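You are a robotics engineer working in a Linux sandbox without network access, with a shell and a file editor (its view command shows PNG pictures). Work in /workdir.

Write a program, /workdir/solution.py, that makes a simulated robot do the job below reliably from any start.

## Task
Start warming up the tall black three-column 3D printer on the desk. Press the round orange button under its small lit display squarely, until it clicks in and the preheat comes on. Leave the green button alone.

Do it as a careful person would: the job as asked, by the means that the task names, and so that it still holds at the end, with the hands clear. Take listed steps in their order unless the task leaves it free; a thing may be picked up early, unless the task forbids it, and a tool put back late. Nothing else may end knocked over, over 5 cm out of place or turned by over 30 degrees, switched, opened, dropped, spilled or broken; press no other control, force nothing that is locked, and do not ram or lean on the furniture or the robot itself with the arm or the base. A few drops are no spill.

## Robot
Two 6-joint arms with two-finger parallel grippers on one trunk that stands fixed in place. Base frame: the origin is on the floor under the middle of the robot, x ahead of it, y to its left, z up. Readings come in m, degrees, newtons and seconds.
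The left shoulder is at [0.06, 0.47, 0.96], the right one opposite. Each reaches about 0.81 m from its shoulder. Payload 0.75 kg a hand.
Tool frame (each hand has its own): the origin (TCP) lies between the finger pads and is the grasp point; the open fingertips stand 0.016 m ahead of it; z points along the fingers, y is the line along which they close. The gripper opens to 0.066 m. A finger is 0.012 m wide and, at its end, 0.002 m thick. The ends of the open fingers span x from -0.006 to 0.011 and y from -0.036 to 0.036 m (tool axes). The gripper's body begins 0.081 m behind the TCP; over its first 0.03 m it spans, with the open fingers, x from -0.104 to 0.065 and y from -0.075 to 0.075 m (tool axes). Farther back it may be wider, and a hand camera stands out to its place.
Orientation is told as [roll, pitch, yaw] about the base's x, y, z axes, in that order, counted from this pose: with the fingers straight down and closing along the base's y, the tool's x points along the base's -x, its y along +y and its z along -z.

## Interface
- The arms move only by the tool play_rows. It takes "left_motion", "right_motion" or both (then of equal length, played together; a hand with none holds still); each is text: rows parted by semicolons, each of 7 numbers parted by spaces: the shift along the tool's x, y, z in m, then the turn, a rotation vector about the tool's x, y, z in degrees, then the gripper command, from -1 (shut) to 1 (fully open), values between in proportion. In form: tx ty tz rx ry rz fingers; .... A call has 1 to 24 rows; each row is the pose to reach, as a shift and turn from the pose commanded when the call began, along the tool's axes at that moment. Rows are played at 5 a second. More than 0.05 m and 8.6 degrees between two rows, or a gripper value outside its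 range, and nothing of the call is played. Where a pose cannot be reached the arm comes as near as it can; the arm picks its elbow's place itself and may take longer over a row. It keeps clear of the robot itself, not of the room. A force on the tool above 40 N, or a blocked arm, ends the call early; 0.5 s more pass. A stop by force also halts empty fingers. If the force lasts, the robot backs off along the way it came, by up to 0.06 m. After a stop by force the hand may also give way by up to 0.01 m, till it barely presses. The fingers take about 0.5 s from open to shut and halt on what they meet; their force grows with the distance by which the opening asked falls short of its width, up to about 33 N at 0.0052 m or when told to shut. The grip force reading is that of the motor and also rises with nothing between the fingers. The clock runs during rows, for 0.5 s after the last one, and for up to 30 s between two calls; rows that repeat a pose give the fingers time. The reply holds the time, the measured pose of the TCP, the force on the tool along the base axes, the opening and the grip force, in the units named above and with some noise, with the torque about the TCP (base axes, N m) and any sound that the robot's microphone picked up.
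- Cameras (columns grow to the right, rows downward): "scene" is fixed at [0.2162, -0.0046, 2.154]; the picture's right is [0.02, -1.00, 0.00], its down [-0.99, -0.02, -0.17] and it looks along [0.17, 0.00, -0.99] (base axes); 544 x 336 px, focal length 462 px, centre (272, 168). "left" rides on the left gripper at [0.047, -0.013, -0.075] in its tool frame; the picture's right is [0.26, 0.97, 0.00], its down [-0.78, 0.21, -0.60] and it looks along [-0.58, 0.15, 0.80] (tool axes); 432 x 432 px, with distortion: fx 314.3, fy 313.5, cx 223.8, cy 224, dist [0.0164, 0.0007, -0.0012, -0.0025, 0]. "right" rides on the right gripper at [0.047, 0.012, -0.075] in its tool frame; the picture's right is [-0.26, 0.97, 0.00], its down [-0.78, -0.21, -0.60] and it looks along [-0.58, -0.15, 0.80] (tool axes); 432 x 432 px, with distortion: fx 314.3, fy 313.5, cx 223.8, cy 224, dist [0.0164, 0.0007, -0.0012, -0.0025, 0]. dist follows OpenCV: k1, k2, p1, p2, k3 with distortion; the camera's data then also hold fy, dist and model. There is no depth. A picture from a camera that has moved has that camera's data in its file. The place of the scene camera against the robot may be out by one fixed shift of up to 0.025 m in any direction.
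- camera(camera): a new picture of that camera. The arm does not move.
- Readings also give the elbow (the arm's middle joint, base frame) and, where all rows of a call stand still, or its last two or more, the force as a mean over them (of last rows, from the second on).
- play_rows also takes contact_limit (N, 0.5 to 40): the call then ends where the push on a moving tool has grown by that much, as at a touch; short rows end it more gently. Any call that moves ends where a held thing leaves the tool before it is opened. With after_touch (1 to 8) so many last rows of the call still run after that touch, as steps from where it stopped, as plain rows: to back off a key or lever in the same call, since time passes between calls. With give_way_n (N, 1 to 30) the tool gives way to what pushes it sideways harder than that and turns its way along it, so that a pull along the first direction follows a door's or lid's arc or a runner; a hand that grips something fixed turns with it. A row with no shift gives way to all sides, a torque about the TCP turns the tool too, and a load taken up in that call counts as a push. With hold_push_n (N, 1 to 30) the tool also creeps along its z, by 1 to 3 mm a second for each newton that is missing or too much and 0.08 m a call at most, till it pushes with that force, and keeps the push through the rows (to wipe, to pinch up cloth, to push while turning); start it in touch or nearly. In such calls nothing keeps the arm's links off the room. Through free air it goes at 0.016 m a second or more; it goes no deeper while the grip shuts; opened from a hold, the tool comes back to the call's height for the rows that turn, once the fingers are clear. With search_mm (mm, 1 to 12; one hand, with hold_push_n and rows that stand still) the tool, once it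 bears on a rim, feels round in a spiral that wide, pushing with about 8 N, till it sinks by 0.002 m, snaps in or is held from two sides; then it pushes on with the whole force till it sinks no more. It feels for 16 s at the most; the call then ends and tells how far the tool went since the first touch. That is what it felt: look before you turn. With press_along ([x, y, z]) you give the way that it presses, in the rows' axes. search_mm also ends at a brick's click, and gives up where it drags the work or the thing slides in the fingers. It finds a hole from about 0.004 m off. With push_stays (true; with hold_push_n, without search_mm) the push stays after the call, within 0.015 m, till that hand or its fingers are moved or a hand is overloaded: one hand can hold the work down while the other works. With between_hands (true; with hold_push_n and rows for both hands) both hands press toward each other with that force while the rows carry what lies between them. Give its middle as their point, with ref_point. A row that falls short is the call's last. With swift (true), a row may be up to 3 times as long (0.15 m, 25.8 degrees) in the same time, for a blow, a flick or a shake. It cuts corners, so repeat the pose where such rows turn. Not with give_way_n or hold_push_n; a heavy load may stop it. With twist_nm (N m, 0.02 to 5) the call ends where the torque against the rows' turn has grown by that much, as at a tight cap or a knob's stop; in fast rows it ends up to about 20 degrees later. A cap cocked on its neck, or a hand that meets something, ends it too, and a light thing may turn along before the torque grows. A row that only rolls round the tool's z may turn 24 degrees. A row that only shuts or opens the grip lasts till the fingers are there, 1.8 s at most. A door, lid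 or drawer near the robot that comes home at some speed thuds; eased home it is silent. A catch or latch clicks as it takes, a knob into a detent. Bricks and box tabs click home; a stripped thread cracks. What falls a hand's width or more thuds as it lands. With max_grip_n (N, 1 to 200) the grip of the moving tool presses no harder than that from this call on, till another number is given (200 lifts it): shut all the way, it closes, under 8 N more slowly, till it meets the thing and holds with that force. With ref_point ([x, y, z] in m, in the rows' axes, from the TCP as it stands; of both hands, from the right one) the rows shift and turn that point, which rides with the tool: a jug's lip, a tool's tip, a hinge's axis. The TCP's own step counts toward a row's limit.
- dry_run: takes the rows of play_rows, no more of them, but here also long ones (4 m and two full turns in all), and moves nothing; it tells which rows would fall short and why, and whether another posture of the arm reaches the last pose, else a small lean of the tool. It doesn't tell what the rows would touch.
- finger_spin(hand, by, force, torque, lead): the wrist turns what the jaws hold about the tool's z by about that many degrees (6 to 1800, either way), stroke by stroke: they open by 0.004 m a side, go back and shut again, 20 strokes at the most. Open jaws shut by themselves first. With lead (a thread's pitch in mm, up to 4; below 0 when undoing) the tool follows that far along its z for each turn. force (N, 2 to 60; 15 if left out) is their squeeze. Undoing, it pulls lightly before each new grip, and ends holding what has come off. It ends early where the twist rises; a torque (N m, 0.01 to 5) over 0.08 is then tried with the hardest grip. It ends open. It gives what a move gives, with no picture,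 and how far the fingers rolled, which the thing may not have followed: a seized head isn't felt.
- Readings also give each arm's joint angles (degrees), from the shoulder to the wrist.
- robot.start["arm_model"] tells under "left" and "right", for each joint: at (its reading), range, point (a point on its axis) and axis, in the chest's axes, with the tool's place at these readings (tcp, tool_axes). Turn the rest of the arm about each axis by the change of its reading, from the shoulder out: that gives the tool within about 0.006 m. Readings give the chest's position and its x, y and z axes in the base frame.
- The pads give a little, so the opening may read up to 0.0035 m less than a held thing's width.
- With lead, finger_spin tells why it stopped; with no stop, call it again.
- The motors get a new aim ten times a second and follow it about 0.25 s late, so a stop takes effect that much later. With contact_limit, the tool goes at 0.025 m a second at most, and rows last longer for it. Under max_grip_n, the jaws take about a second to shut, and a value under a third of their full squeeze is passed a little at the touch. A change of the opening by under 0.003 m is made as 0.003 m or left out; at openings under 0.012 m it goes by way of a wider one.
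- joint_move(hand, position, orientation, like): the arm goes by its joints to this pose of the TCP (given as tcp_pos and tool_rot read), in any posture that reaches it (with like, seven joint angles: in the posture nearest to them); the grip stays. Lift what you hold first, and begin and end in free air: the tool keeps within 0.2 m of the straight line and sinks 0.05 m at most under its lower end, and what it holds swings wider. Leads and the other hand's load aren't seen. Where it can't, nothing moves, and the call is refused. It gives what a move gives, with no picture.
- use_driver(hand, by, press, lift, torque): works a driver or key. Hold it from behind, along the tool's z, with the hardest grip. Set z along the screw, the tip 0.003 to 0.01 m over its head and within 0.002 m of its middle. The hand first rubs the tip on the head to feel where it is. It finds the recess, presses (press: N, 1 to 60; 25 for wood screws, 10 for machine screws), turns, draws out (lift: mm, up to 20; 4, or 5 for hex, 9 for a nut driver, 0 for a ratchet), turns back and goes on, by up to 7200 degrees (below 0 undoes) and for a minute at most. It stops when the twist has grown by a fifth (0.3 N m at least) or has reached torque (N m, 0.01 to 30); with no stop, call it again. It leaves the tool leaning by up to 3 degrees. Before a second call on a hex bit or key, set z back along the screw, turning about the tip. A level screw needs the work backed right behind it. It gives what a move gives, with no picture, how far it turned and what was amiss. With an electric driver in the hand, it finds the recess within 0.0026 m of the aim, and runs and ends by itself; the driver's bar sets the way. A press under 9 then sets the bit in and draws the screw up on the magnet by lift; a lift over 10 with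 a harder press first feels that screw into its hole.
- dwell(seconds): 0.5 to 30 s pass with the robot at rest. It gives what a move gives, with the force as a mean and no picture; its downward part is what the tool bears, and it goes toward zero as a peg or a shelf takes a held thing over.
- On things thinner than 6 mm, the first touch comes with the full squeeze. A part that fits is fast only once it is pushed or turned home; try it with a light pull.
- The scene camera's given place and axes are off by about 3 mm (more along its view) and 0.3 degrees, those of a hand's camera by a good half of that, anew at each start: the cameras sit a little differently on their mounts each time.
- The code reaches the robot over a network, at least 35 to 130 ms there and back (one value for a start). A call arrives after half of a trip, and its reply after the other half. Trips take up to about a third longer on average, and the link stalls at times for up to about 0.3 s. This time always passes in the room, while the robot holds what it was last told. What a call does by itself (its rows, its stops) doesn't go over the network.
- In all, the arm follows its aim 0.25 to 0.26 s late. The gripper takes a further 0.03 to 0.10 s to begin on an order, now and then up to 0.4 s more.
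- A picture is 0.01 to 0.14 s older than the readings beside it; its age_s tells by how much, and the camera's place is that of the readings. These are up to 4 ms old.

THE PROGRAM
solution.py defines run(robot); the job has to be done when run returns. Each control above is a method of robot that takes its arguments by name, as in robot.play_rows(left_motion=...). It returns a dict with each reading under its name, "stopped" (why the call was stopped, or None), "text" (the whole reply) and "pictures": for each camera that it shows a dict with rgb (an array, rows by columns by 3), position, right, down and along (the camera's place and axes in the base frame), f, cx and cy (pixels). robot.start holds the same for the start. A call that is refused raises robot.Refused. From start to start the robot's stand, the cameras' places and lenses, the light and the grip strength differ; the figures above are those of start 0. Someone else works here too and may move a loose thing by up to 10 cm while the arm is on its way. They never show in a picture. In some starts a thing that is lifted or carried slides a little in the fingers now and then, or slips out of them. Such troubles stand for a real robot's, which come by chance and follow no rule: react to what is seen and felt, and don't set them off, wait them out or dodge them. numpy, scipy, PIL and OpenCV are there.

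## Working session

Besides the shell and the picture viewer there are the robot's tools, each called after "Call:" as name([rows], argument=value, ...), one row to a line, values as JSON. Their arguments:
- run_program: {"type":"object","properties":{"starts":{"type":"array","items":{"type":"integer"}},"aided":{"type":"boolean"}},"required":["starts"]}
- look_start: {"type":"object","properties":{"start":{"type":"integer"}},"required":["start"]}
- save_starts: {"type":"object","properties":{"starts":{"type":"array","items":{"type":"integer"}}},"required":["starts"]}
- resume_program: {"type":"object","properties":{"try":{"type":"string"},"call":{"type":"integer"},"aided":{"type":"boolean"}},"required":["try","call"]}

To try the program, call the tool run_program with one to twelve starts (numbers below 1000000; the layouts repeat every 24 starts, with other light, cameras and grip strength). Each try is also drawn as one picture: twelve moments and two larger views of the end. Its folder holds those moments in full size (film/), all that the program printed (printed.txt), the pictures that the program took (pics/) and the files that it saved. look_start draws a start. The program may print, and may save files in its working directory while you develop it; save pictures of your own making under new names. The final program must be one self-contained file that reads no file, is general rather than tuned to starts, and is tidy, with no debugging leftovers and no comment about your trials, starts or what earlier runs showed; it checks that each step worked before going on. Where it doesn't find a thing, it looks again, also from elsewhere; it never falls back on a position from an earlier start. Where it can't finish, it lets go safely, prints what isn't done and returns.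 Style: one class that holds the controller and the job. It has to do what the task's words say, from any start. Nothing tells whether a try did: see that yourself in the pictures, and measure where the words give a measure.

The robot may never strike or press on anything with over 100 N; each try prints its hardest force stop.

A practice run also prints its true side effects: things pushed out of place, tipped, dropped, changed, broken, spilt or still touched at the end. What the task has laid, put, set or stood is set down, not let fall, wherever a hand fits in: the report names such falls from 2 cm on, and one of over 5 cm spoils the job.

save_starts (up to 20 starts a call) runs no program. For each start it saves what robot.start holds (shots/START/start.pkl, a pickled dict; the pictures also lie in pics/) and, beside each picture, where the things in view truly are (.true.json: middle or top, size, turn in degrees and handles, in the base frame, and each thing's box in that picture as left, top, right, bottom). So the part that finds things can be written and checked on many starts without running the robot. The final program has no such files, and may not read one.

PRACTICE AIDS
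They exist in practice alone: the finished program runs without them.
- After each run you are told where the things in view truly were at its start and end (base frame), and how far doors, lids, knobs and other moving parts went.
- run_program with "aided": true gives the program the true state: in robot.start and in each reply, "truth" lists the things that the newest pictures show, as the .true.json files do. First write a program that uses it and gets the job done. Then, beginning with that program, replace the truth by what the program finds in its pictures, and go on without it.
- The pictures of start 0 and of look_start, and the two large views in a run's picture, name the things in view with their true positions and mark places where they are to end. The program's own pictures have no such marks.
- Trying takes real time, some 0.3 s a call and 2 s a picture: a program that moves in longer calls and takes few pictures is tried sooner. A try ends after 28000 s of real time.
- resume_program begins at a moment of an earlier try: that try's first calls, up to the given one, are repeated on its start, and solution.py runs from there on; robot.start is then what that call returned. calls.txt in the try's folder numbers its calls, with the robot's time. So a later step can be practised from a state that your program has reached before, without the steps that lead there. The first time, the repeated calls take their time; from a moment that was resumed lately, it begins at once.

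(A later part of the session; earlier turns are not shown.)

View /workdir/pics/c.png

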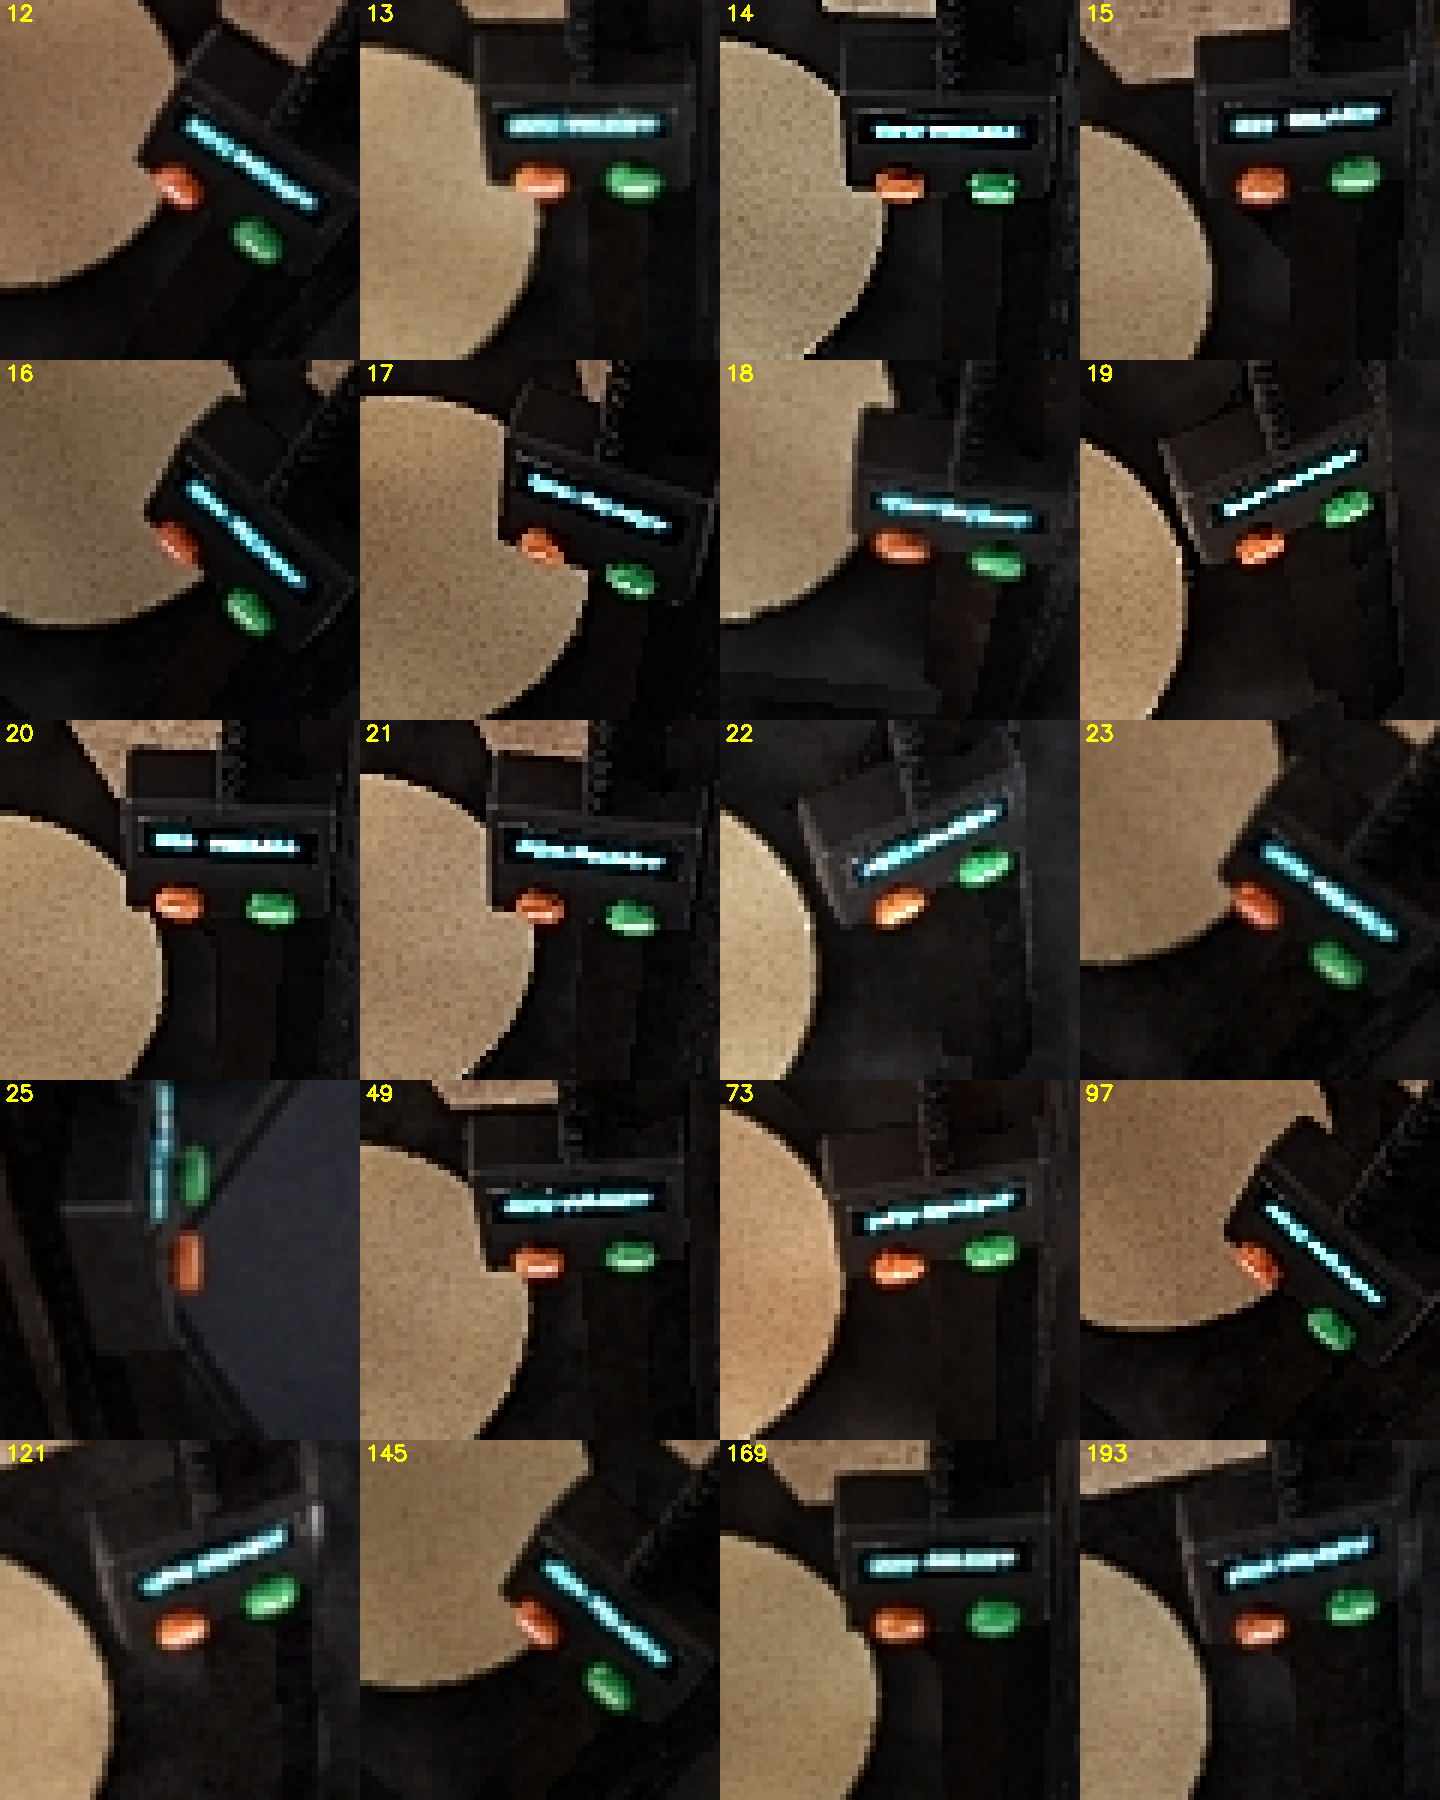

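```bash
cd /workdir; cat > main.py <<'E'
"""Start the delta printer's preheat with one square press of its orange button.

The scene camera gives a first fix on the control panel. From there the hand camera steers the
shut fingertips onto the button, because the arm's own readings are too coarse for that. The
button toggles, so it is pressed again only when the display shows that the preheat is off.

A pose is a pair (position, axes) in the base frame, with the axes as columns. The panel's frame
has its origin in the middle of the orange button's face, x into the panel, y left and z up.
"""
import cv2
import numpy as np
from scipy.optimize import least_squares
from scipy.spatial.transform import Rotation


class PreheatJob:
    # The control panel, in its own frame (m).
    BUTTON_DIAMETER = 0.020
    ORANGE = np.array([[x, radius * np.cos(a), radius * np.sin(a)]
                       for x, radius in ((0.0, 0.009), (0.001, 0.010), (0.005, 0.010))
                       for a in np.linspace(0, 2 * np.pi, 48, endpoint=False)])
    GREEN = ORANGE + [0.0, -0.036, 0.0]
    LETTERING = np.array([[0.006, y, z] for y, z in (
        (0.0080, 0.0360), (0.0080, 0.0414), (0.0066, 0.0427), (-0.0439, 0.0427), (-0.0418, 0.0360))])
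    DISPLAY = np.array([[0.006, y, z] for y, z in (
        (0.012, 0.047), (-0.048, 0.047), (-0.048, 0.032), (0.012, 0.032))])

    # The hand.
    SIDE = {"left": 1.0, "right": -1.0}
    OPEN, SHUT = 1.0, -1.0
    FINGERTIP = np.array([0.001, 0.0, 0.016])
    FINGERS_DOWN = np.diag([-1.0, 1.0, -1.0])
    FACING = np.array([[0.0, 0.0, 1.0], [0.0, -1.0, 0.0], [1.0, 0.0, 0.0]])  # camera on top

    # Places of the fingertip in the panel's frame, and the limits of the press (m, N).
    OVERVIEW = np.array([-0.16, 0.0, 0.06])
    READING_PLACE = np.array([-0.075, 0.0, 0.015])
    APPROACH_GAPS = (0.100, 0.070, 0.045, 0.028, 0.016, 0.008)
    PRESS_STEP = 0.002
    MAX_DEPTH = 0.010
    MAX_LEAD = 0.022
    MAX_PUSH = 30.0
    ATTEMPTS = 4

    # Outlines are compared by how far they reach in these picture directions.
    DIRECTIONS = np.array([[np.cos(a), np.sin(a)]
                           for a in np.linspace(0, 2 * np.pi, 24, endpoint=False)])

    def __init__(self, robot):
        self.robot = robot
        self.readings = robot.start
        self.hand = "left"
        self.grip = {"left": self.OPEN, "right": self.OPEN}
        self.panel = None
        self.picture = None
        self.clicked = False

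    # ---------------------------------------------------------------- seeing

    @staticmethod
    def lens(picture):
        matrix = np.array([[picture["f"], 0.0, picture["cx"]],
                           [0.0, picture.get("fy", picture["f"]), picture["cy"]],
                           [0.0, 0.0, 1.0]])
        return matrix, np.array(picture.get("dist", np.zeros(5)), float)

    @staticmethod
    def camera_axes(picture):
        return np.column_stack([picture["right"], picture["down"], picture["along"]])

    def project(self, picture, panel, points):
        """Pixels of points that are given in the panel's frame."""
        seen = (panel[0] + points @ panel[1].T - picture["position"]) @ self.camera_axes(picture)
        return cv2.projectPoints(seen, np.zeros(3), np.zeros(3), *self.lens(picture))[0][:, 0]

    def ray(self, picture, pixel):
        x, y = cv2.undistortPoints(np.array([[pixel]], float), *self.lens(picture))[0, 0]
        return self.camera_axes(picture) @ [x, y, 1.0]

    @staticmethod
    def outline(strength, region, level):
        """Sub-pixel convex outline of what exceeds the level within the region."""
        zoom = 4
        grown = cv2.dilate(region.astype(np.uint8), np.ones((5, 5), np.uint8))
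        x, y, w, h = cv2.boundingRect(grown)
        fine = cv2.resize((strength * grown)[y:y + h, x:x + w], None, fx=zoom, fy=zoom,
                          interpolation=cv2.INTER_LINEAR)
        points = cv2.findNonZero((fine > level).astype(np.uint8))
        if points is None:
            return None
        return (cv2.convexHull(points)[:, 0] + 0.5) / zoom - 0.5 + [x, y]

    def blobs(self, strength, floor):
        """Outlines, at half their peak, of the strongest patches of one colour."""
        joined = cv2.morphologyEx((strength > floor).astype(np.uint8), cv2.MORPH_CLOSE,
                                  np.ones((3, 3), np.uint8))
        count, labels, stats, _ = cv2.connectedComponentsWithStats(joined)
        weight = np.bincount(labels.ravel(), strength.ravel(), count)
        found = []
        for label in 1 + np.argsort(-weight[1:])[:8]:
            if stats[label, cv2.CC_STAT_AREA] >= 8:
                region = labels == label
                found.append(self.outline(strength, region, np.percentile(strength[region], 85) / 2))
        return [points for points in found if points is not None and len(points) > 4]

    @staticmethod
    def middle_and_width(points):
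        middle, radius = cv2.minEnclosingCircle(points.astype(np.float32))
        return np.array(middle), 2 * radius

    def button_pairs(self, picture):
        """Outlines of an orange and a green patch of like size, side by side."""
        smooth = cv2.GaussianBlur(picture["rgb"].astype(np.float32), (0, 0), 0.6)
        red, green, blue = cv2.split(smooth)
        rows, columns = np.indices(red.shape)
        for green_outline in self.blobs(green - np.maximum(red, blue), 18):
            middle, width = self.middle_and_width(green_outline)
            size = 2 * int(0.8 * width) + 3
            orangeness = cv2.morphologyEx(np.maximum(red - green, 0), cv2.MORPH_TOPHAT,
                                          np.ones((size, size), np.uint8))
            orangeness *= np.hypot(columns - middle[0], rows - middle[1]) < 3.2 * width
            for orange_outline in self.blobs(orangeness, max(25, 0.35 * orangeness.max())):
                if 0.6 < self.middle_and_width(orange_outline)[1] / width < 1.6:
                    yield orange_outline, green_outline

    def lettering(self, picture, panel):
        """Outline of the cyan lettering, if there is any where the display should be."""
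        red, green, blue = cv2.split(picture["rgb"].astype(np.float32))
        corners = np.clip(self.project(picture, panel, self.DISPLAY), -2000, 2000)
        region = np.zeros(red.shape, np.uint8)
        cv2.fillConvexPoly(region, np.round(corners).astype(np.int32), 1)
        region = cv2.dilate(region, np.ones((3, 3), np.uint8)) > 0
        if np.count_nonzero(region & (np.minimum(green, blue) - red > 30)) < 6:
            return None
        glow = blue * (blue > 0.9 * np.maximum(red, green))
        return self.outline(glow, region, 0.6 * np.percentile(glow[region], 99))

    def fit_panel(self, picture, guess, trusted_axes, spread, parts):
        """The pose that lays the (model, outline) parts over each other, and its misfit in pixels.

        The axes are held near the trusted ones, within the spread (degrees about x, y, z).
        The robust loss lets the fingers hide some of an outline.
        """
        height, width = picture["rgb"].shape[:2]
        measured = []
        for model, points in parts:
            reach = points @ self.DIRECTIONS.T
            ends = points[reach.argmax(axis=0)]
            inside = np.all((ends > 1) & (ends < [width - 2, height - 2]), axis=1)
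            measured.append((model, self.DIRECTIONS[inside], reach.max(axis=0)[inside]))

        def pose(x):
            turn = Rotation.from_rotvec(x[3:6], degrees=True).as_matrix()
            return guess + x[:3] / 1000, turn @ trusted_axes

        def misfit(x):
            panel = pose(x)
            return np.concatenate([
                (self.project(picture, panel, model) @ directions.T).max(axis=0) + blur - reach
                for (model, directions, reach), blur in zip(measured, (x[6], x[6], x[7]))])

        x = np.zeros(8)
        for scale in (3.0, 1.0, 0.4):
            def residuals(x):
                error = misfit(x)
                robust = np.sign(error) * scale * np.sqrt(np.log1p((error / scale) ** 2))
                return np.concatenate([robust / 0.4, x[3:6] / spread, x[6:] / 0.4])
            x = least_squares(residuals, x, max_nfev=40).x
        return pose(x), np.median(np.abs(misfit(x)))

    def find_panel(self, picture, trusted_axes, spread, needs_display=True):
        """The panel's pose in this picture, or None."""
        best, least = None, 0.9
        for orange, green in self.button_pairs(picture):
            (middle, _), (_, width) = self.middle_and_width(orange), self.middle_and_width(green)
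            guess = (picture["position"]
                     + self.ray(picture, middle) * picture["f"] * self.BUTTON_DIAMETER / width)
            parts = [(self.ORANGE, orange), (self.GREEN, green)]
            panel, misfit = self.fit_panel(picture, guess, trusted_axes, np.minimum(spread, [5, 1, 30]), parts)
            letters = self.lettering(picture, panel)
            if letters is not None:
                parts.append((self.LETTERING, letters))
                panel, misfit = self.fit_panel(picture, panel[0], trusted_axes, np.array(spread), parts)
            if misfit < least and (letters is not None or not needs_display):
                best, least = panel, misfit
        self.misfit = least
        return best
E
cat > t_scene.py <<'E'
import pickle,json,glob,time,numpy as np,types
from main import *
np.set_printoptions(precision=1,suppress=True,linewidth=160)
for d in sorted(glob.glob('shots/*'),key=lambda s:int(s.split('/')[1])):
    s=pickle.load(open(d+'/start.pkl','rb'));J=PreheatJob(types.SimpleNamespace(start=s))
    b=[x for x in json.load(open(d+'/pics/000_scene.true.json'))['things'] if 'preheat' in x['name']]
    t=time.time();p=J.find_panel(s['pictures']['scene'],np.eye(3),(1,1,30))
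    m=getattr(J,'misfit',0)
    fp=[J.find_panel(s['pictures'][h],np.eye(3),(4,4,30)) is not None for h in('left','right')]
    print(d,None if p is None else ((p[0]-b[0]['handles'][0])*1e3 if b else p[0],Rotation.from_matrix(p[1]).as_rotvec(degrees=True)),round(m,2),fp,round(time.time()-t,2))
E
python3 t_scene.py
```

```text
shots/0 (array([ 13.9, -10.9, -14.2]), array([-1.4,  1.9, -1.5])) 0.14 [False, False] 0.12
shots/1 (array([-21.2, -23. ,  32.7]), array([-0.1,  1.7, -0.2])) 0.15 [False, False] 0.2
shots/2 (array([-7.7, -0.9,  7.4]), array([-0.2,  1.2, -0.5])) 0.11 [False, False] 0.1
shots/3 (array([-8.9,  3.5, 14.3]), array([ 0.2,  1.1, -1. ])) 0.13 [False, False] 0.17
shots/4 (array([15. , -6.7, -4.7]), array([-0.3,  1.7, -0.8])) 0.14 [False, False] 0.09
shots/5 (array([14.1, 11.5, 11.8]), array([ 0.2,  1.4, -0.4])) 0.13 [False, False] 0.35
shots/6 (array([-5. , 11.3, 18.8]), array([-0.4,  2. , -1.1])) 0.12 [False, False] 0.2
shots/7 (array([-19.7,   4.8,  40.2]), array([-0.1,  1.5, -0.2])) 0.12 [False, False] 0.1
shots/8 (array([ -4.8,  -2.1, -11.5]), array([-0.3,  2.2, -1.3])) 0.11 [False, False] 0.22
shots/9 (array([12.7, -5.8, 10. ]), array([ 0.3,  1.6, -1.5])) 0.08 [False, False] 0.23
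shots/10 (array([-8.2, 15.7, 19.7]), array([ 0.4,  1.6, -1.9])) 0.11 [False, False] 0.11
shots/11 (array([ -6. , -10.6,   8.3]), array([-0.2,  1.8,  0. ])) 0.14 [False, False] 0.1
shots/12 (array([12.4,  8.6, 10.8]), array([-0.1,  2. , -0.6])) 0.12 [False, False] 0.09
shots/13 (array([-8.4, -3.7, -5.9]), array([-0.6,  1.5, -1.2])) 0.16 [False, False] 0.21
shots/14 (array([-2.3, 22.5,  6.9]), array([-0.1,  1.4,  0.5])) 0.11 [False, False] 0.09
shots/15 (array([-0.5, 22.2, 21.3]), array([ 0.5,  1.7, -1.1])) 0.11 [False, False] 0.19
shots/16 (array([15. ,  1.9,  5.5]), array([-0.3,  1.7, -0. ])) 0.13 [False, False] 0.36
shots/17 (array([ -7.9, -10.6,  19.5]), array([ 0.5,  1.5, -0.9])) 0.13 [False, False] 0.91
shots/18 (array([-9.9, -2.3, 26.2]), array([-0. ,  2.1, -0.5])) 0.15 [False, False] 0.1
shots/19 (array([3.2, 4.2, 4. ]), array([-0.4,  1.7, -0.4])) 0.14 [False, False] 0.14
shots/20 (array([12.7,  8.7,  6.4]), array([-0.8,  1.9, -1.6])) 0.11 [False, False] 0.1
shots/21 (array([20.5,  3.6, -1. ]), array([-0.2,  1.9, -0.5])) 0.13 [False, False] 0.1
shots/22 (array([16.6, -8.3,  9.4]), array([ 0.1,  0.9, -0.7])) 0.12 [False, False] 0.1
shots/23 (array([-18.6,   3.7,   9.4]), array([ 0.1,  1.9, -0.7])) 0.12 [False, False] 0.09
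shots/25 (array([ 5.9, -3.1, -4.6]), array([ 0.4,  2.5, -0.3])) 0.21 [False, False] 0.23
shots/49 (array([14.5,  7.2, -0.3]), array([-0.7,  2. , -1.3])) 0.13 [False, False] 0.12
shots/73 (array([10.7, -5.1,  8.4]), array([0.5, 1.5, 0.3])) 0.09 [False, False] 0.12
shots/97 (array([-7.6, 11.9, 13.3]), array([ 0.1,  1.9, -0.2])) 0.11 [False, False] 0.12
shots/121 (array([ 2. , -2.2, 16.5]), array([ 0. ,  1.2, -0.9])) 0.17 [False, False] 0.16
shots/145 (array([11.8, -0.4,  9.5]), array([ 0.5,  1.6, -0.5])) 0.12 [False, False] 0.11
shots/169 (array([ -8.3, -14.5,  26.2]), array([-0.6,  1.1, -0.7])) 0.13 [False, False] 0.1
shots/193 (array([-2.7, -7.6, 18.6]), array([0.5, 1.5, 0. ])) 0.13 [False, False] 0.09
```

```bash
cd /workdir; cat > t_model.py <<'E'
import pickle,json,glob,time,numpy as np,types
from main import *
np.set_printoptions(precision=2,suppress=True,linewidth=160)
J=PreheatJob(types.SimpleNamespace(start={}))
V=[]
def add(tag,p,spread):
    pan=J.find_panel(p,np.eye(3),(5,5,30))
    if pan is None: print(tag,None);return
    o,g=next(J.button_pairs(p)); t=J.lettering(p,pan)
    if tag[0]=='h': print(tag,(pan[0]*1e3),Rotation.from_matrix(pan[1]).as_rotvec(degrees=True),round(J.misfit,2))
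    if J.misfit<.25 and t[:,1].min()>2 and t[:,0].max()<p['rgb'].shape[1]-3: V.append((tag,p,pan,[(x@J.DIRECTIONS.T).max(0) for x in(o,g,t)],spread))
for d in sorted(glob.glob('shots/*'))[::2]+['shots/25','shots/1']:
    add(('s',d),pickle.load(open(d+'/start.pkl','rb'))['pictures']['scene'],.25)
for s in (1,2,3,4):
    for k,x in enumerate(pickle.load(open(f'runs/007_start{s}/log.pkl','rb'))): add(('h',s,k),x[5],4)
def model(m):
    bev,L,rad,tx=m[:4]/1e3
    O=np.array([[x,r*np.cos(a),r*np.sin(a)] for x,r in((0,rad-bev),(bev,rad),(L,rad)) for a in np.linspace(0,2*np.pi,48,endpoint=False)])
    yl,yr,zb,zt,c1,c2=m[4:10]/1e3
    T=np.array([[tx,yl,zb],[tx,yl,zt-c1],[tx,yl-c1,zt],[tx,yr,zt],[tx,yr+c2,zb]])
    return O,O+[0,-.036,0],T
m0=np.array([1,5,10,6,8,-43.9,36,42.7,1.3,2.1])
def res(z):
    M=model(z[:10]);out=[(z[:10]-m0)/2]
    for i,(tag,p,pan,re,sp) in enumerate(V):
        x=z[10+8*i:18+8*i];P=(pan[0]+x[:3]/1e3,Rotation.from_rotvec(x[3:6],degrees=True).as_matrix())
        for mm,r,b in zip(M,re,(x[6],x[6],x[7])): out.append(((J.project(p,P,mm)@J.DIRECTIONS.T).max(0)+b-r)/.3)
        out+=[x[3:6]/sp*2,x[6:]/.2]
    return np.concatenate(out)
z=np.r_[m0,np.concatenate([np.r_[0,0,0,Rotation.from_matrix(v[2][1]).as_rotvec(degrees=True),0,0] for v in V])]
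import scipy.sparse as sp
S=sp.lil_matrix((10+77*len(V),len(z)));S[:,:10]=1
for i in range(len(V)): S[10+77*i:87+77*i,10+8*i:18+8*i]=1
f=least_squares(res,z,jac_sparsity=S,loss='cauchy',max_nfev=60,x_scale='jac');print(f.x[:10])
for i,v in enumerate(V):
    if v[0][0]=='h' or i%4==0: print(v[0],f.x[10+8*i:18+8*i])
E
python3 t_model.py
```

```text
('h', 1, 0) [ 471.18   46.25 1139.12] [5.41 4.74 1.53] 0.16
('h', 1, 1) [ 471.11   48.94 1131.33] [ 4.56 -0.07 -0.57] 0.2
('h', 1, 2) [ 472.47   46.85 1137.07] [5.19 2.81 0.04] 0.2
('h', 1, 3) [ 471.9    44.17 1141.67] [ 4.07  3.79 -2.  ] 0.2
('h', 1, 4) [ 472.     39.15 1133.35] [ 4.05 -0.44  1.25] 0.16
('h', 1, 5) [ 468.05   41.03 1137.89] [ 4.94 -0.01  2.87] 0.22
('h', 1, 6) [ 469.27   41.66 1136.44] [4.88 0.29 1.99] 0.22
('h', 1, 7) [ 470.13   41.77 1136.07] [4.73 0.15 1.09] 0.28
('h', 1, 8) [ 470.75   42.04 1135.38] [4.78 0.01 1.17] 0.24
('h', 1, 9) [ 470.64   42.54 1135.4 ] [4.77 0.22 0.93] 0.39
('h', 2, 0) [ 459.81  -35.4  1173.37] [-0.68 -1.62 -2.48] 0.19
('h', 2, 1) None
('h', 2, 2) [ 461.88  -29.9  1157.11] [ 3.44 -2.01  1.34] 0.66
('h', 2, 3) [ 461.76  -23.17 1151.56] [ 1.62 -2.7  -1.67] 0.22
('h', 2, 4) None
('h', 2, 5) [ 449.7   -39.96 1163.31] [-0.65 -3.89 -3.56] 0.23
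('h', 2, 6) [ 450.63  -37.43 1157.36] [ 0.31 -2.18 -3.89] 0.28
('h', 2, 7) [ 452.36  -35.64 1152.76] [ 0.09 -3.48 -5.05] 0.29
('h', 2, 8) None
('h', 2, 9) None
('h', 3, 0) [ 522.84  -14.   1131.69] [-0.25  4.82  0.71] 0.16
('h', 3, 1) [ 518.93   -7.67 1123.98] [ 0.13  4.74 -1.21] 0.27
('h', 3, 2) [ 524.96  -11.23 1130.49] [-0.6   3.49 -1.03] 0.17
('h', 3, 3) [ 526.78  -11.3  1131.91] [-1.11  3.31 -1.71] 0.19
('h', 3, 4) [ 525.79   -8.37 1125.31] [-0.86  1.87 -0.77] 0.19
('h', 3, 5) [ 519.22   -9.95 1128.74] [-0.58  2.82  0.77] 0.22
('h', 3, 6) [ 520.87   -8.88 1128.75] [-0.87  2.56 -0.13] 0.18
('h', 3, 7) [ 521.4    -8.18 1128.99] [-0.82  2.4  -0.3 ] 0.29
('h', 3, 8) None
('h', 3, 9) None
('h', 4, 0) [ 471.83   37.47 1148.89] [-3.39  2.99  0.41] 0.17
('h', 4, 1) [ 468.91   40.22 1140.86] [-1.84  2.59 -0.69] 0.24
('h', 4, 2) [ 473.01   38.22 1143.24] [-2.65  1.58  0.15] 0.19
('h', 4, 3) [ 469.89   41.44 1142.16] [-3.92 -0.26 -2.37] 0.19
('h', 4, 4) [ 467.44   35.06 1141.26] [-3.48 -2.87 -2.67] 0.15
('h', 4, 5) [ 467.34   38.75 1147.16] [-3.13 -1.12  3.27] 0.21
('h', 4, 6) [ 468.58   39.62 1145.02] [-3.12 -1.59  1.93] 0.23
('h', 4, 7) [ 474.31   39.24 1141.74] [-4.97 -5.49 -4.11] 0.17
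('h', 4, 8) [ 469.69   40.07 1142.1 ] [-3.04 -1.79  1.04] 0.27
('h', 4, 9) [ 471.32   40.   1141.35] [-2.97  0.03 -0.29] 0.22
[  1.21   4.99   9.17   6.24   8.16 -44.09  36.33  42.65   1.22   2.41]
('s', 'shots/0') [-0.07  0.01 -0.01 -1.71  2.48 -1.3   0.38  0.26]
('s', 'shots/145') [-0.13 -0.09 -0.05  0.42  1.72 -0.03  0.31  0.22]
('s', 'shots/2') [-0.1  -0.   -0.07 -0.01  0.97 -0.02  0.33  0.11]
('s', 'shots/49') [-0.13  0.16 -0.09 -0.04  2.96 -0.43  0.1   0.17]
('s', 'shots/25') [-0.02  0.01  0.01  0.03  2.91 -0.02  0.21 -0.12]
('h', 1, 0) [ 0.18  0.01 -0.16  5.42  4.14  1.4  -0.19  0.05]
('h', 1, 1) [-0.02 -0.1  -0.15  4.68 -0.42 -0.27 -0.39  0.06]
('h', 1, 2) [ 0.01  0.04 -0.09  5.24  2.1  -0.04 -0.53  0.09]
('h', 1, 3) [ 0.24  0.12 -0.18  4.23  3.72 -1.76 -0.89  0.08]
('h', 1, 5) [ 0.4  -0.1  -0.12  5.01  0.25  3.06 -0.48 -0.08]
('h', 1, 6) [ 0.55 -0.12 -0.11  4.99  0.67  1.89 -0.53  0.03]
('h', 1, 8) [ 0.51 -0.18 -0.08  4.85  0.5   0.92 -0.66 -0.08]
('h', 2, 0) [ 0.28 -0.08 -0.18 -0.69 -2.07 -2.34 -0.12  0.2 ]
('h', 2, 3) [ 0.09  0.   -0.12  1.79 -3.27 -1.53 -0.61  0.32]
('h', 3, 0) [ 0.18 -0.03 -0.19 -0.2   4.09  0.83 -0.25  0.01]
('h', 3, 2) [-0.08  0.02 -0.06 -0.61  2.8  -0.95 -0.53  0.14]
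('h', 3, 3) [ 0.06  0.02 -0.12 -0.9   2.7  -1.51 -0.67  0.06]
('h', 3, 4) [ 0.11 -0.12  0.14 -0.68  2.11 -0.83 -0.51  0.13]
('h', 3, 5) [ 0.12 -0.12 -0.14 -0.57  2.53  0.95 -0.37  0.07]
('h', 3, 6) [ 0.16 -0.13 -0.15 -0.79  2.34 -0.08 -0.48  0.26]
('h', 4, 0) [ 0.23 -0.05 -0.2  -3.38  2.36  0.51 -0.3   0.01]
('h', 4, 1) [-0.02 -0.07 -0.11 -1.77  2.23 -0.41 -0.53 -0.15]
('h', 4, 2) [-0.01 -0.   -0.12 -2.64  0.94  0.23 -0.58  0.25]
('h', 4, 3) [ 0.28  0.12 -0.16 -3.73 -0.56 -2.23 -0.78  0.04]
```

```bash
cd /workdir; python3 - <<'E'
s=open('t_model.py').read()
i=s.index('def res(z)')
s=s[:i].replace("if tag[0]=='h': print","if 0: print")+'''
def r1(m,x,v):
    tag,p,pan,re,sp=v;M=model(m);P=(pan[0]+x[:3]/1e3,Rotation.from_rotvec(x[3:6],degrees=True).as_matrix())
    e=np.concatenate([(J.project(p,P,mm)@J.DIRECTIONS.T).max(0)+b-r for mm,r,b in zip(M,re,(x[6],x[6],x[7]))])
    return np.r_[e/.3,x[3:6]/sp*2,x[6:]/.15]
X=[np.r_[0,0,0,Rotation.from_matrix(v[2][1]).as_rotvec(degrees=True),0,0] for v in V];m=m0.astype(float).copy()
for it in range(25):
    N=10+8*len(V);H=np.zeros((N,N));g=np.zeros(N);H[:10,:10]=np.eye(10)/4;g[:10]=(m-m0)/4;c=0
    for i,v in enumerate(V):
        z=np.r_[m,X[i]];r=r1(m,X[i],v);Jm=np.array([(r1((z+d)[:10],(z+d)[10:],v)-r)/1e-3 for d in np.eye(18)*1e-3]).T
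        w=np.r_[1/(1+r[:72]**2/2),np.ones(5)];ix=np.r_[:10,10+8*i:18+8*i]
        H[np.ix_(ix,ix)]+=Jm.T@(Jm*w[:,None]);g[ix]+=Jm.T@(w*r);c+=(w*r*r).sum()
    d=-np.linalg.solve(H+1e-4*np.eye(N),g);m+=d[:10]
    for i in range(len(V)):X[i]=X[i]+d[10+8*i:18+8*i]
    if it%6==0: print(it,round(c),m)
for i,v in enumerate(V):
    if v[0][0]=='h' or i%4==0: print(v[0],v[2][0]*1e3+X[i][:3],X[i][3:],np.median(np.abs(r1(m,X[i],v)[:72]*.3)).round(2))
'''
open('t_model.py','w').write(s)
E
python3 t_model.py
```

```text
('h', 2, 1) None
('h', 2, 4) None
('h', 2, 8) None
('h', 2, 9) None
('h', 3, 8) None
('h', 3, 9) None
0 12597 [  1.54   5.63   9.05   7.81   8.26 -44.07  36.73  43.24   1.08   2.09]
6 1087 [  1.82   5.5    9.01   7.78   8.21 -44.12  36.79  43.24   1.11   2.24]
12 1087 [  1.81   5.5    9.01   7.78   8.21 -44.12  36.79  43.24   1.11   2.24]
18 1087 [  1.81   5.5    9.01   7.78   8.21 -44.12  36.79  43.24   1.11   2.24]
24 1087 [  1.81   5.5    9.01   7.78   8.21 -44.12  36.79  43.24   1.11   2.24]
('s', 'shots/0') [ 541.2   -12.87 1116.73] [-0.11  0.01 -0.03  0.4   0.13] 0.15
('s', 'shots/145') [ 489.76   47.55 1139.26] [ 0.08 -0.01 -0.05  0.33  0.17] 0.13
('s', 'shots/2') [ 472.35   -3.66 1133.16] [-0.02 -0.04 -0.02  0.36  0.11] 0.11
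('s', 'shots/49') [ 490.61   55.31 1133.52] [-0.04  0.04 -0.05  0.16  0.09] 0.13
('s', 'shots/25') [ 484.11   42.21 1123.43] [ 0.    0.09 -0.    0.28 -0.15] 0.18
('h', 1, 0) [ 473.84   46.11 1137.41] [ 4.84  1.03 -0.36  0.14  0.  ] 0.12
('h', 1, 1) [ 472.55   46.9  1129.57] [ 4.46 -1.93 -0.84 -0.    0.06] 0.17
('h', 1, 2) [ 473.23   46.71 1135.77] [ 4.82 -0.12 -0.79 -0.    0.03] 0.13
('h', 1, 3) [ 473.49   44.79 1140.34] [ 4.6   1.44 -0.36 -0.31  0.08] 0.11
('h', 1, 5) [ 472.14   40.78 1136.77] [ 4.63 -1.21  0.17 -0.02 -0.03] 0.11
('h', 1, 6) [ 472.37   41.23 1135.45] [ 4.66 -0.62 -0.28 -0.02  0.07] 0.11
('h', 1, 8) [ 473.17   41.53 1134.49] [ 4.61 -0.57 -1.07 -0.06 -0.01] 0.15
('h', 2, 0) [ 462.45  -36.01 1171.99] [-1.25 -4.87 -3.75  0.23  0.13] 0.16
('h', 2, 3) [ 462.34  -23.16 1150.57] [ 1.75 -5.94 -1.51 -0.01  0.2 ] 0.19
('h', 3, 0) [ 525.29  -14.31 1130.  ] [-0.73  0.75 -0.58  0.07 -0.03] 0.11
('h', 3, 2) [ 525.38  -11.42 1129.38] [-0.99  0.43 -1.45 -0.    0.03] 0.11
('h', 3, 3) [ 527.32  -11.3  1130.87] [-0.85 -0.07 -1.18 -0.09 -0.  ] 0.13
('h', 3, 4) [ 526.95   -9.02 1125.78] [-0.41  1.63 -1.8  -0.09  0.11] 0.15
('h', 3, 5) [ 522.68  -11.31 1127.26] [-1.    0.88 -0.98  0.06  0.03] 0.12
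('h', 3, 6) [ 523.37  -10.19 1127.3 ] [-1.22  0.65 -1.62  0.01  0.14] 0.17
('h', 4, 0) [ 474.38   37.11 1147.32] [-3.84 -0.84 -0.8   0.04 -0.02] 0.1
('h', 4, 1) [ 470.4    37.95 1139.26] [-2.01  0.65 -0.8  -0.07 -0.09] 0.14
('h', 4, 2) [ 473.68   37.97 1142.03] [-3.04 -1.5  -0.41 -0.06  0.12] 0.13
('h', 4, 3) [ 471.72   42.13 1140.8 ] [-3.32 -2.37 -0.3  -0.28  0.03] 0.15
```

```bash
cd /workdir; python3 - <<'E'
s=open('main.py').read()
s=s.replace("BUTTON_DIAMETER = 0.020","BUTTON_DIAMETER = 0.018")
s=s.replace("((0.0, 0.009), (0.001, 0.010), (0.005, 0.010))","((0.0, 0.0072), (0.0018, 0.009), (0.0055, 0.009))")
s=s.replace('''[[0.006, y, z] for y, z in (
        (0.0080, 0.0360), (0.0080, 0.0414), (0.0066, 0.0427), (-0.0439, 0.0427), (-0.0418, 0.0360))])''','''[[0.0078, y, z] for y, z in (
        (0.0082, 0.0368), (0.0082, 0.0421), (0.0071, 0.0432), (-0.0441, 0.0432), (-0.0419, 0.0368))])''')
s=s.replace('''[[0.006, y, z] for y, z in (
        (0.012, 0.047), (-0.048, 0.047), (-0.048, 0.032), (0.012, 0.032))])''','''[[0.0078, y, z] for y, z in (
        (0.012, 0.048), (-0.048, 0.048), (-0.048, 0.032), (0.012, 0.032))])''')
s+='''
    def display_patch(self):
        """The display from the newest picture, flattened and scaled to 0..1; None if cut off."""
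        corners = self.project(self.picture, self.panel, self.DISPLAY).astype(np.float32)
        letters = self.project(self.picture, self.panel, self.LETTERING)
        height, width = self.picture["rgb"].shape[:2]
        if (np.any(letters < 2) or np.any(letters > [width - 3, height - 3])
                or self.lettering(self.picture, self.panel) is None):
            return None
        flat = np.float32([[0, 0], [240, 0], [240, 64], [0, 64]])
        patch = cv2.warpPerspective(self.picture["rgb"][..., 1].astype(np.float32),
                                    cv2.getPerspectiveTransform(corners, flat), (240, 64))
        dark, lit = np.percentile(patch, [30, 98])
        return np.clip((patch - dark) / (lit - dark), 0, 1)

    @staticmethod
    def temperature_share(patch):
        """How much of the line its first word, the temperature, takes up."""
        lit = np.flatnonzero(np.count_nonzero(patch > 0.6, axis=0) > 1)
        space = np.diff(lit).argmax()
        return (lit[space] - lit[0]) / (lit[-1] - lit[0])

    @staticmethod
    def display_change(before, after):
        """The largest mean difference over a digit's width, once the patches are aligned."""
        inner = after[4:-4, 4:-4]
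        x, y = cv2.minMaxLoc(cv2.matchTemplate(before, inner, cv2.TM_SQDIFF))[2]
        difference = before[y:y + inner.shape[0], x:x + inner.shape[1]] - inner
        return cv2.blur(np.abs(cv2.GaussianBlur(difference, (0, 0), 1.5)), (20, 28)).max()

    # ---------------------------------------------------------------- moving

    def tool_pose(self):
        turn = Rotation.from_euler("xyz", self.readings[f"{self.hand}_tool_rot"], degrees=True)
        return np.array(self.readings[f"{self.hand}_tcp_pos"]), turn.as_matrix() @ self.FINGERS_DOWN

    def tip_in_panel(self):
        position, axes = self.tool_pose()
        return (position + axes @ self.FINGERTIP - self.panel[0]) @ self.panel[1]

    def pose_at(self, place):
        """The tool's pose that faces the panel with the fingertip at this place of its frame."""
        axes = self.panel[1] @ self.FACING
        return self.panel[0] + self.panel[1] @ place - axes @ self.FINGERTIP, axes

    def offset_to(self, pose):
        """Shift and turn, in the tool's axes, from where the tool is read to be to this pose."""
        position, axes = self.tool_pose()
        turn = Rotation.from_matrix(axes.T @ pose[1]).as_rotvec(degrees=True)
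        return np.concatenate([(pose[0] - position) @ axes, turn])

    def motion(self, offsets):
        rows = [" ".join(f"{value:.5f}" for value in (*offset, self.grip[self.hand])) for offset in offsets]
        return {f"{self.hand}_motion": "; ".join(rows)}

    def note(self, reply):
        self.readings = reply
        self.clicked |= "click" in str(reply.get("heard"))

    def play(self, offsets):
        self.note(self.robot.play_rows(**self.motion(offsets)))

    def wait(self, seconds):
        self.note(self.robot.dwell(seconds=seconds))

    def move(self, pose, pace=0.035):
        """Go straight to the pose, by at most the pace (m) a row, and settle there."""
        for _ in range(4):
            offset = self.offset_to(pose)
            count = int(max(np.linalg.norm(offset[:3]) / pace, np.linalg.norm(offset[3:]) / 7)) + 1
            shares = [min(row / count, 1.0) for row in range(1, count + 2)][:24]
            self.play([offset * share for share in shares])
            if self.readings["stopped"]:
                raise RuntimeError(f"the {self.hand} arm was stopped: {self.readings['stopped']}")
            if shares[-1] == 1.0:
                return

    def half_rolled(self, pose):
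        """The pose a quarter turn short of its roll, on the side where the wrist has room."""
        roll = Rotation.from_euler("z", -90 * self.SIDE[self.hand], degrees=True).as_matrix()
        return pose[0], pose[1] @ roll

    def travel(self, pose):
        """A long move through free air, with the fingers open to clear the camera's view."""
        self.grip[self.hand] = self.OPEN
        if np.linalg.norm(self.offset_to(pose)[3:]) > 120:
            self.move(self.half_rolled(pose))
        self.move(pose)
        if np.linalg.norm(self.offset_to(pose)[:3]) > 0.015:
            self.move(pose)

    def shift(self, along_panel_axes):
        """One short row, without turning."""
        shift = self.panel[1] @ along_panel_axes @ self.tool_pose()[1]
        self.play([np.concatenate([shift, np.zeros(3)])])

    # ---------------------------------------------------------------- the job

    def take_picture(self, camera):
        return self.robot.camera(camera=camera)["pictures"][camera]

    def look(self, first=False):
        """Update the panel's pose from the hand camera; False if it isn't seen."""
        spread = (5.0, 5.0, 8.0) if first else (0.7, 0.7, 0.7)
        for _ in range(2):
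            picture = self.take_picture(self.hand)
            panel = self.find_panel(picture, self.panel[1], spread, needs_display=first)
            if panel is not None:
                self.picture, self.panel = picture, panel
                return True
        return False

    def look_out(self, y, yaw=0.0):
        """A pose above the robot's own front edge that faces the room."""
        side = self.SIDE[self.hand]
        turn = Rotation.from_euler("z", side * yaw, degrees=True).as_matrix()
        return np.array([0.26, side * y, 1.20]), turn @ self.FACING

    def search(self):
        """Find the panel with the scene camera, or else with each hand's from several places."""
        for _ in range(2):
            self.panel = self.find_panel(self.take_picture("scene"), np.eye(3), (0.4, 0.4, 30.0))
            if self.panel is not None:
                return
        for self.hand in sorted(self.SIDE, key=lambda hand: hand != self.hand):
            for y, yaw in ((0.40, 0.0), (0.20, 0.0), (0.05, 0.0), (0.05, -30.0)):
                self.travel(self.look_out(y, yaw))
                self.panel = self.find_panel(self.take_picture(self.hand), np.eye(3), (4.0, 4.0, 30.0))
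                if self.panel is not None:
                    return
            self.travel(self.look_out(0.45))
        raise RuntimeError("the printer's panel was not found")

    def choose_hand(self):
        """Keep the hand in use unless the button is clearly on the other side."""
        side = self.SIDE[self.hand]
        if side * self.panel[0][1] < -0.04:
            if side * self.tool_pose()[0][1] < 0.35:
                self.travel(self.look_out(0.45))
            self.hand = "right" if self.hand == "left" else "left"

    def face_panel(self):
        """Bring a hand in front of the panel, with the panel in its camera."""
        self.search()
        self.choose_hand()
        for aside in ((0, 0, 0), (-0.02, 0.04, -0.04), (-0.02, -0.04, 0.04)):
            self.travel(self.pose_at(self.OVERVIEW + aside))
            if self.look(first=True):
                return True
        return False

    def steer_to(self, place, tolerance):
        """Move and look until the camera shows the fingertip at this place, square to the panel."""
        for _ in range(5):
            self.move(self.pose_at(place), pace=0.02 if place[0] < -0.04 else 0.006)
            if not self.look():
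                return False
            error = self.tip_in_panel() - place
            lean = np.linalg.norm(self.offset_to(self.pose_at(place))[3:5])
            if np.linalg.norm(error[1:]) < tolerance and abs(error[0]) < 3 * tolerance and lean < 5:
                return True
        return False

    def read_display(self):
        """The display as seen from the reading place; the hand moves only if it has to."""
        for rise in (0.0, 0.0, 0.01, 0.02):
            place = self.READING_PLACE + [-rise, 0.0, rise]
            if np.linalg.norm(self.tip_in_panel() - place) > 0.012:
                self.move(self.pose_at(place), pace=0.02)
            patch = self.display_patch() if self.look() else None
            if patch is not None:
                return patch
        return None

    def approach(self):
        """Steer the shut fingertips to just in front of the middle of the button."""
        self.grip[self.hand] = self.SHUT
        for gap in self.APPROACH_GAPS:
            rise = 0.15 * max(gap - 0.02, 0.0)
            if not self.steer_to(np.array([-gap, 0.0, rise]), 0.0012 + 0.1 * gap):
                return False
        return True

    def press(self):
        """Push in along the button's axis, never easing off, until it clicks or a limit is met."""
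        self.clicked = False
        idle_force = np.array(self.readings[f"{self.hand}_wrist_force"])
        aim = self.tip_in_panel()[0]
        while not self.clicked:
            depth, *beside = self.tip_in_panel()
            push = (idle_force - self.readings[f"{self.hand}_wrist_force"]) @ self.panel[1][:, 0]
            if (self.readings["stopped"] or depth > self.MAX_DEPTH or aim - depth > self.MAX_LEAD
                    or push > self.MAX_PUSH or np.linalg.norm(beside) > self.BUTTON_DIAMETER / 2):
                break
            aim += self.PRESS_STEP
            self.shift([self.PRESS_STEP, *np.clip(-0.5 * np.array(beside), -0.001, 0.001)])

    def back_off(self, distance):
        """Draw the hand straight back along its fingers."""
        count = int(distance / 0.015) + 1
        self.play([[0, 0, -distance * row / count, 0, 0, 0] for row in range(1, count + 1)])

    def preheat_is_on(self):
        """Watch the temperature until it holds still: at three digits the preheat is on.

        None if the display can't be read or never settles.
        """
        before = self.read_display()
        for _ in range(20):
            if before is None:
                break
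            self.wait(3.0)
            after = self.read_display()
            if after is not None and self.display_change(before, after) < self.STEADY:
                return self.temperature_share(after) > self.THREE_DIGITS
            before = after
        return None

    def withdraw(self):
        """Take the hand well clear of the printer."""
        if self.panel is not None and self.tool_pose()[1][:, 2] @ self.panel[1][:, 0] > 0.9:
            distance = self.tip_in_panel()[0] - self.OVERVIEW[0]
            if distance > 0.01:
                self.back_off(min(distance, 0.2))

    def start_preheat(self):
        for _ in range(self.ATTEMPTS):
            if self.face_panel() and self.approach():
                self.press()
                self.back_off(0.045)
                heard = "clicked" if self.clicked else "was not heard to click"
                is_on = self.preheat_is_on()
                if is_on is None:
                    raise RuntimeError(f"the button {heard}, but the display gave no steady reading")
                if is_on:
                    print(f"Done: the button {heard} and the display shows the printer hot.")
                    return
                print(f"The button {heard}, and the printer is still cold.")
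            else:
                print("The fingertip could not be lined up with the button.")
            self.withdraw()
        raise RuntimeError(f"no success in {self.ATTEMPTS} attempts")

    def run(self):
        try:
            self.start_preheat()
        except (RuntimeError, self.robot.Refused) as problem:
            print(f"Not done, the preheat is not known to be on: {problem}.")
        self.withdraw()


def run(robot):
    PreheatJob(robot).run()
'''
s=s.replace('''
    # The hand.''','''    THREE_DIGITS = 0.365  # the temperature's share of the line lies above this from 100 degrees on
    STEADY = 0.08  # two views of the same reading differ by less than this

    # The hand.''')
open('main.py','w').write(s)
E
cat > dbg.py <<'E'

# ---- debug wrapper (practice only)
import pickle
np.set_printoptions(precision=1,suppress=True,linewidth=200)
class Dbg(PreheatJob):
    patches=[]
    def note(self,r):
        super().note(r)
        now=[round(t['now']*1e3,1) for t in r.get('truth',[]) if 'delta' in t['name'] and 'button' in t['name']]
        print(' t',r['time_s'],'tip',None if self.panel is None else self.tip_in_panel()*1e3,'F',r[self.hand+'_wrist_force'],now,r['stopped'] or '',r.get('heard',''),'SHORT' if 'out of reach' in r['text'] else '')
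    def look(self,first=False):
        ok=super().look(first)
        print('   look',ok,'tip',self.tip_in_panel()*1e3,'panel',self.panel[0]*1e3,Rotation.from_matrix(self.panel[1]).as_rotvec(degrees=True),'lean',self.offset_to(self.pose_at(np.zeros(3)))[3:],round(self.misfit,2))
        return ok
    def press(self):
        super().press()
        p=self.take_picture(self.hand);pan=self.find_panel(p,self.panel[1],(.7,.7,.7),False)
        if pan is not None:
            keep=self.panel;self.panel=pan;print('   CONTACT tip',self.tip_in_panel()*1e3,round(self.misfit,2));self.panel=keep
    def read_display(self):
        p=super().read_display()
        if p is not None:
            print('   display share %.3f'%self.temperature_share(p),'change %.3f'%self.display_change(self.patches[-1],p) if self.patches else '')
            self.patches.append(p);cv2.imwrite('display.png',(np.vstack(self.patches)*255).astype(np.uint8))
        return p
def run(robot):
    Dbg(robot).run()
E
cat main.py dbg.py > solution.py; python3 t_scene.py | awk '{print}' | head -8
```

```text
shots/0 (array([ 14.6, -11.1, -18.8]), array([-1.5,  0.4, -1.3])) 0.12 [False, False] 0.12
shots/1 (array([-14.7, -15.2,  24.2]), array([ 0.1,  0.5, -0.2])) 0.16 [False, False] 0.24
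shots/2 (array([-5.1, -1.8,  0.4]), array([-0.2, -0.5, -0.5])) 0.11 [False, False] 0.11
shots/3 (array([-7.2,  2.6,  8.4]), array([ 0.1, -0.6, -0.9])) 0.13 [False, False] 0.22
shots/4 (array([15.7, -7. , -9.1]), array([-0.4,  0.1, -0.7])) 0.1 [False, False] 0.11
shots/5 (array([15.2, 11.3,  5.7]), array([ 0.2, -0.2, -0.3])) 0.13 [False, False] 0.36
shots/6 (array([-3.5, 11.6, 12.9]), array([-0.4,  0.3, -1.1])) 0.12 [False, False] 0.22
shots/7 (array([-17.7,   4.7,  34.3]), array([-0. , -0.3, -0.1])) 0.08 [False, False] 0.11
```

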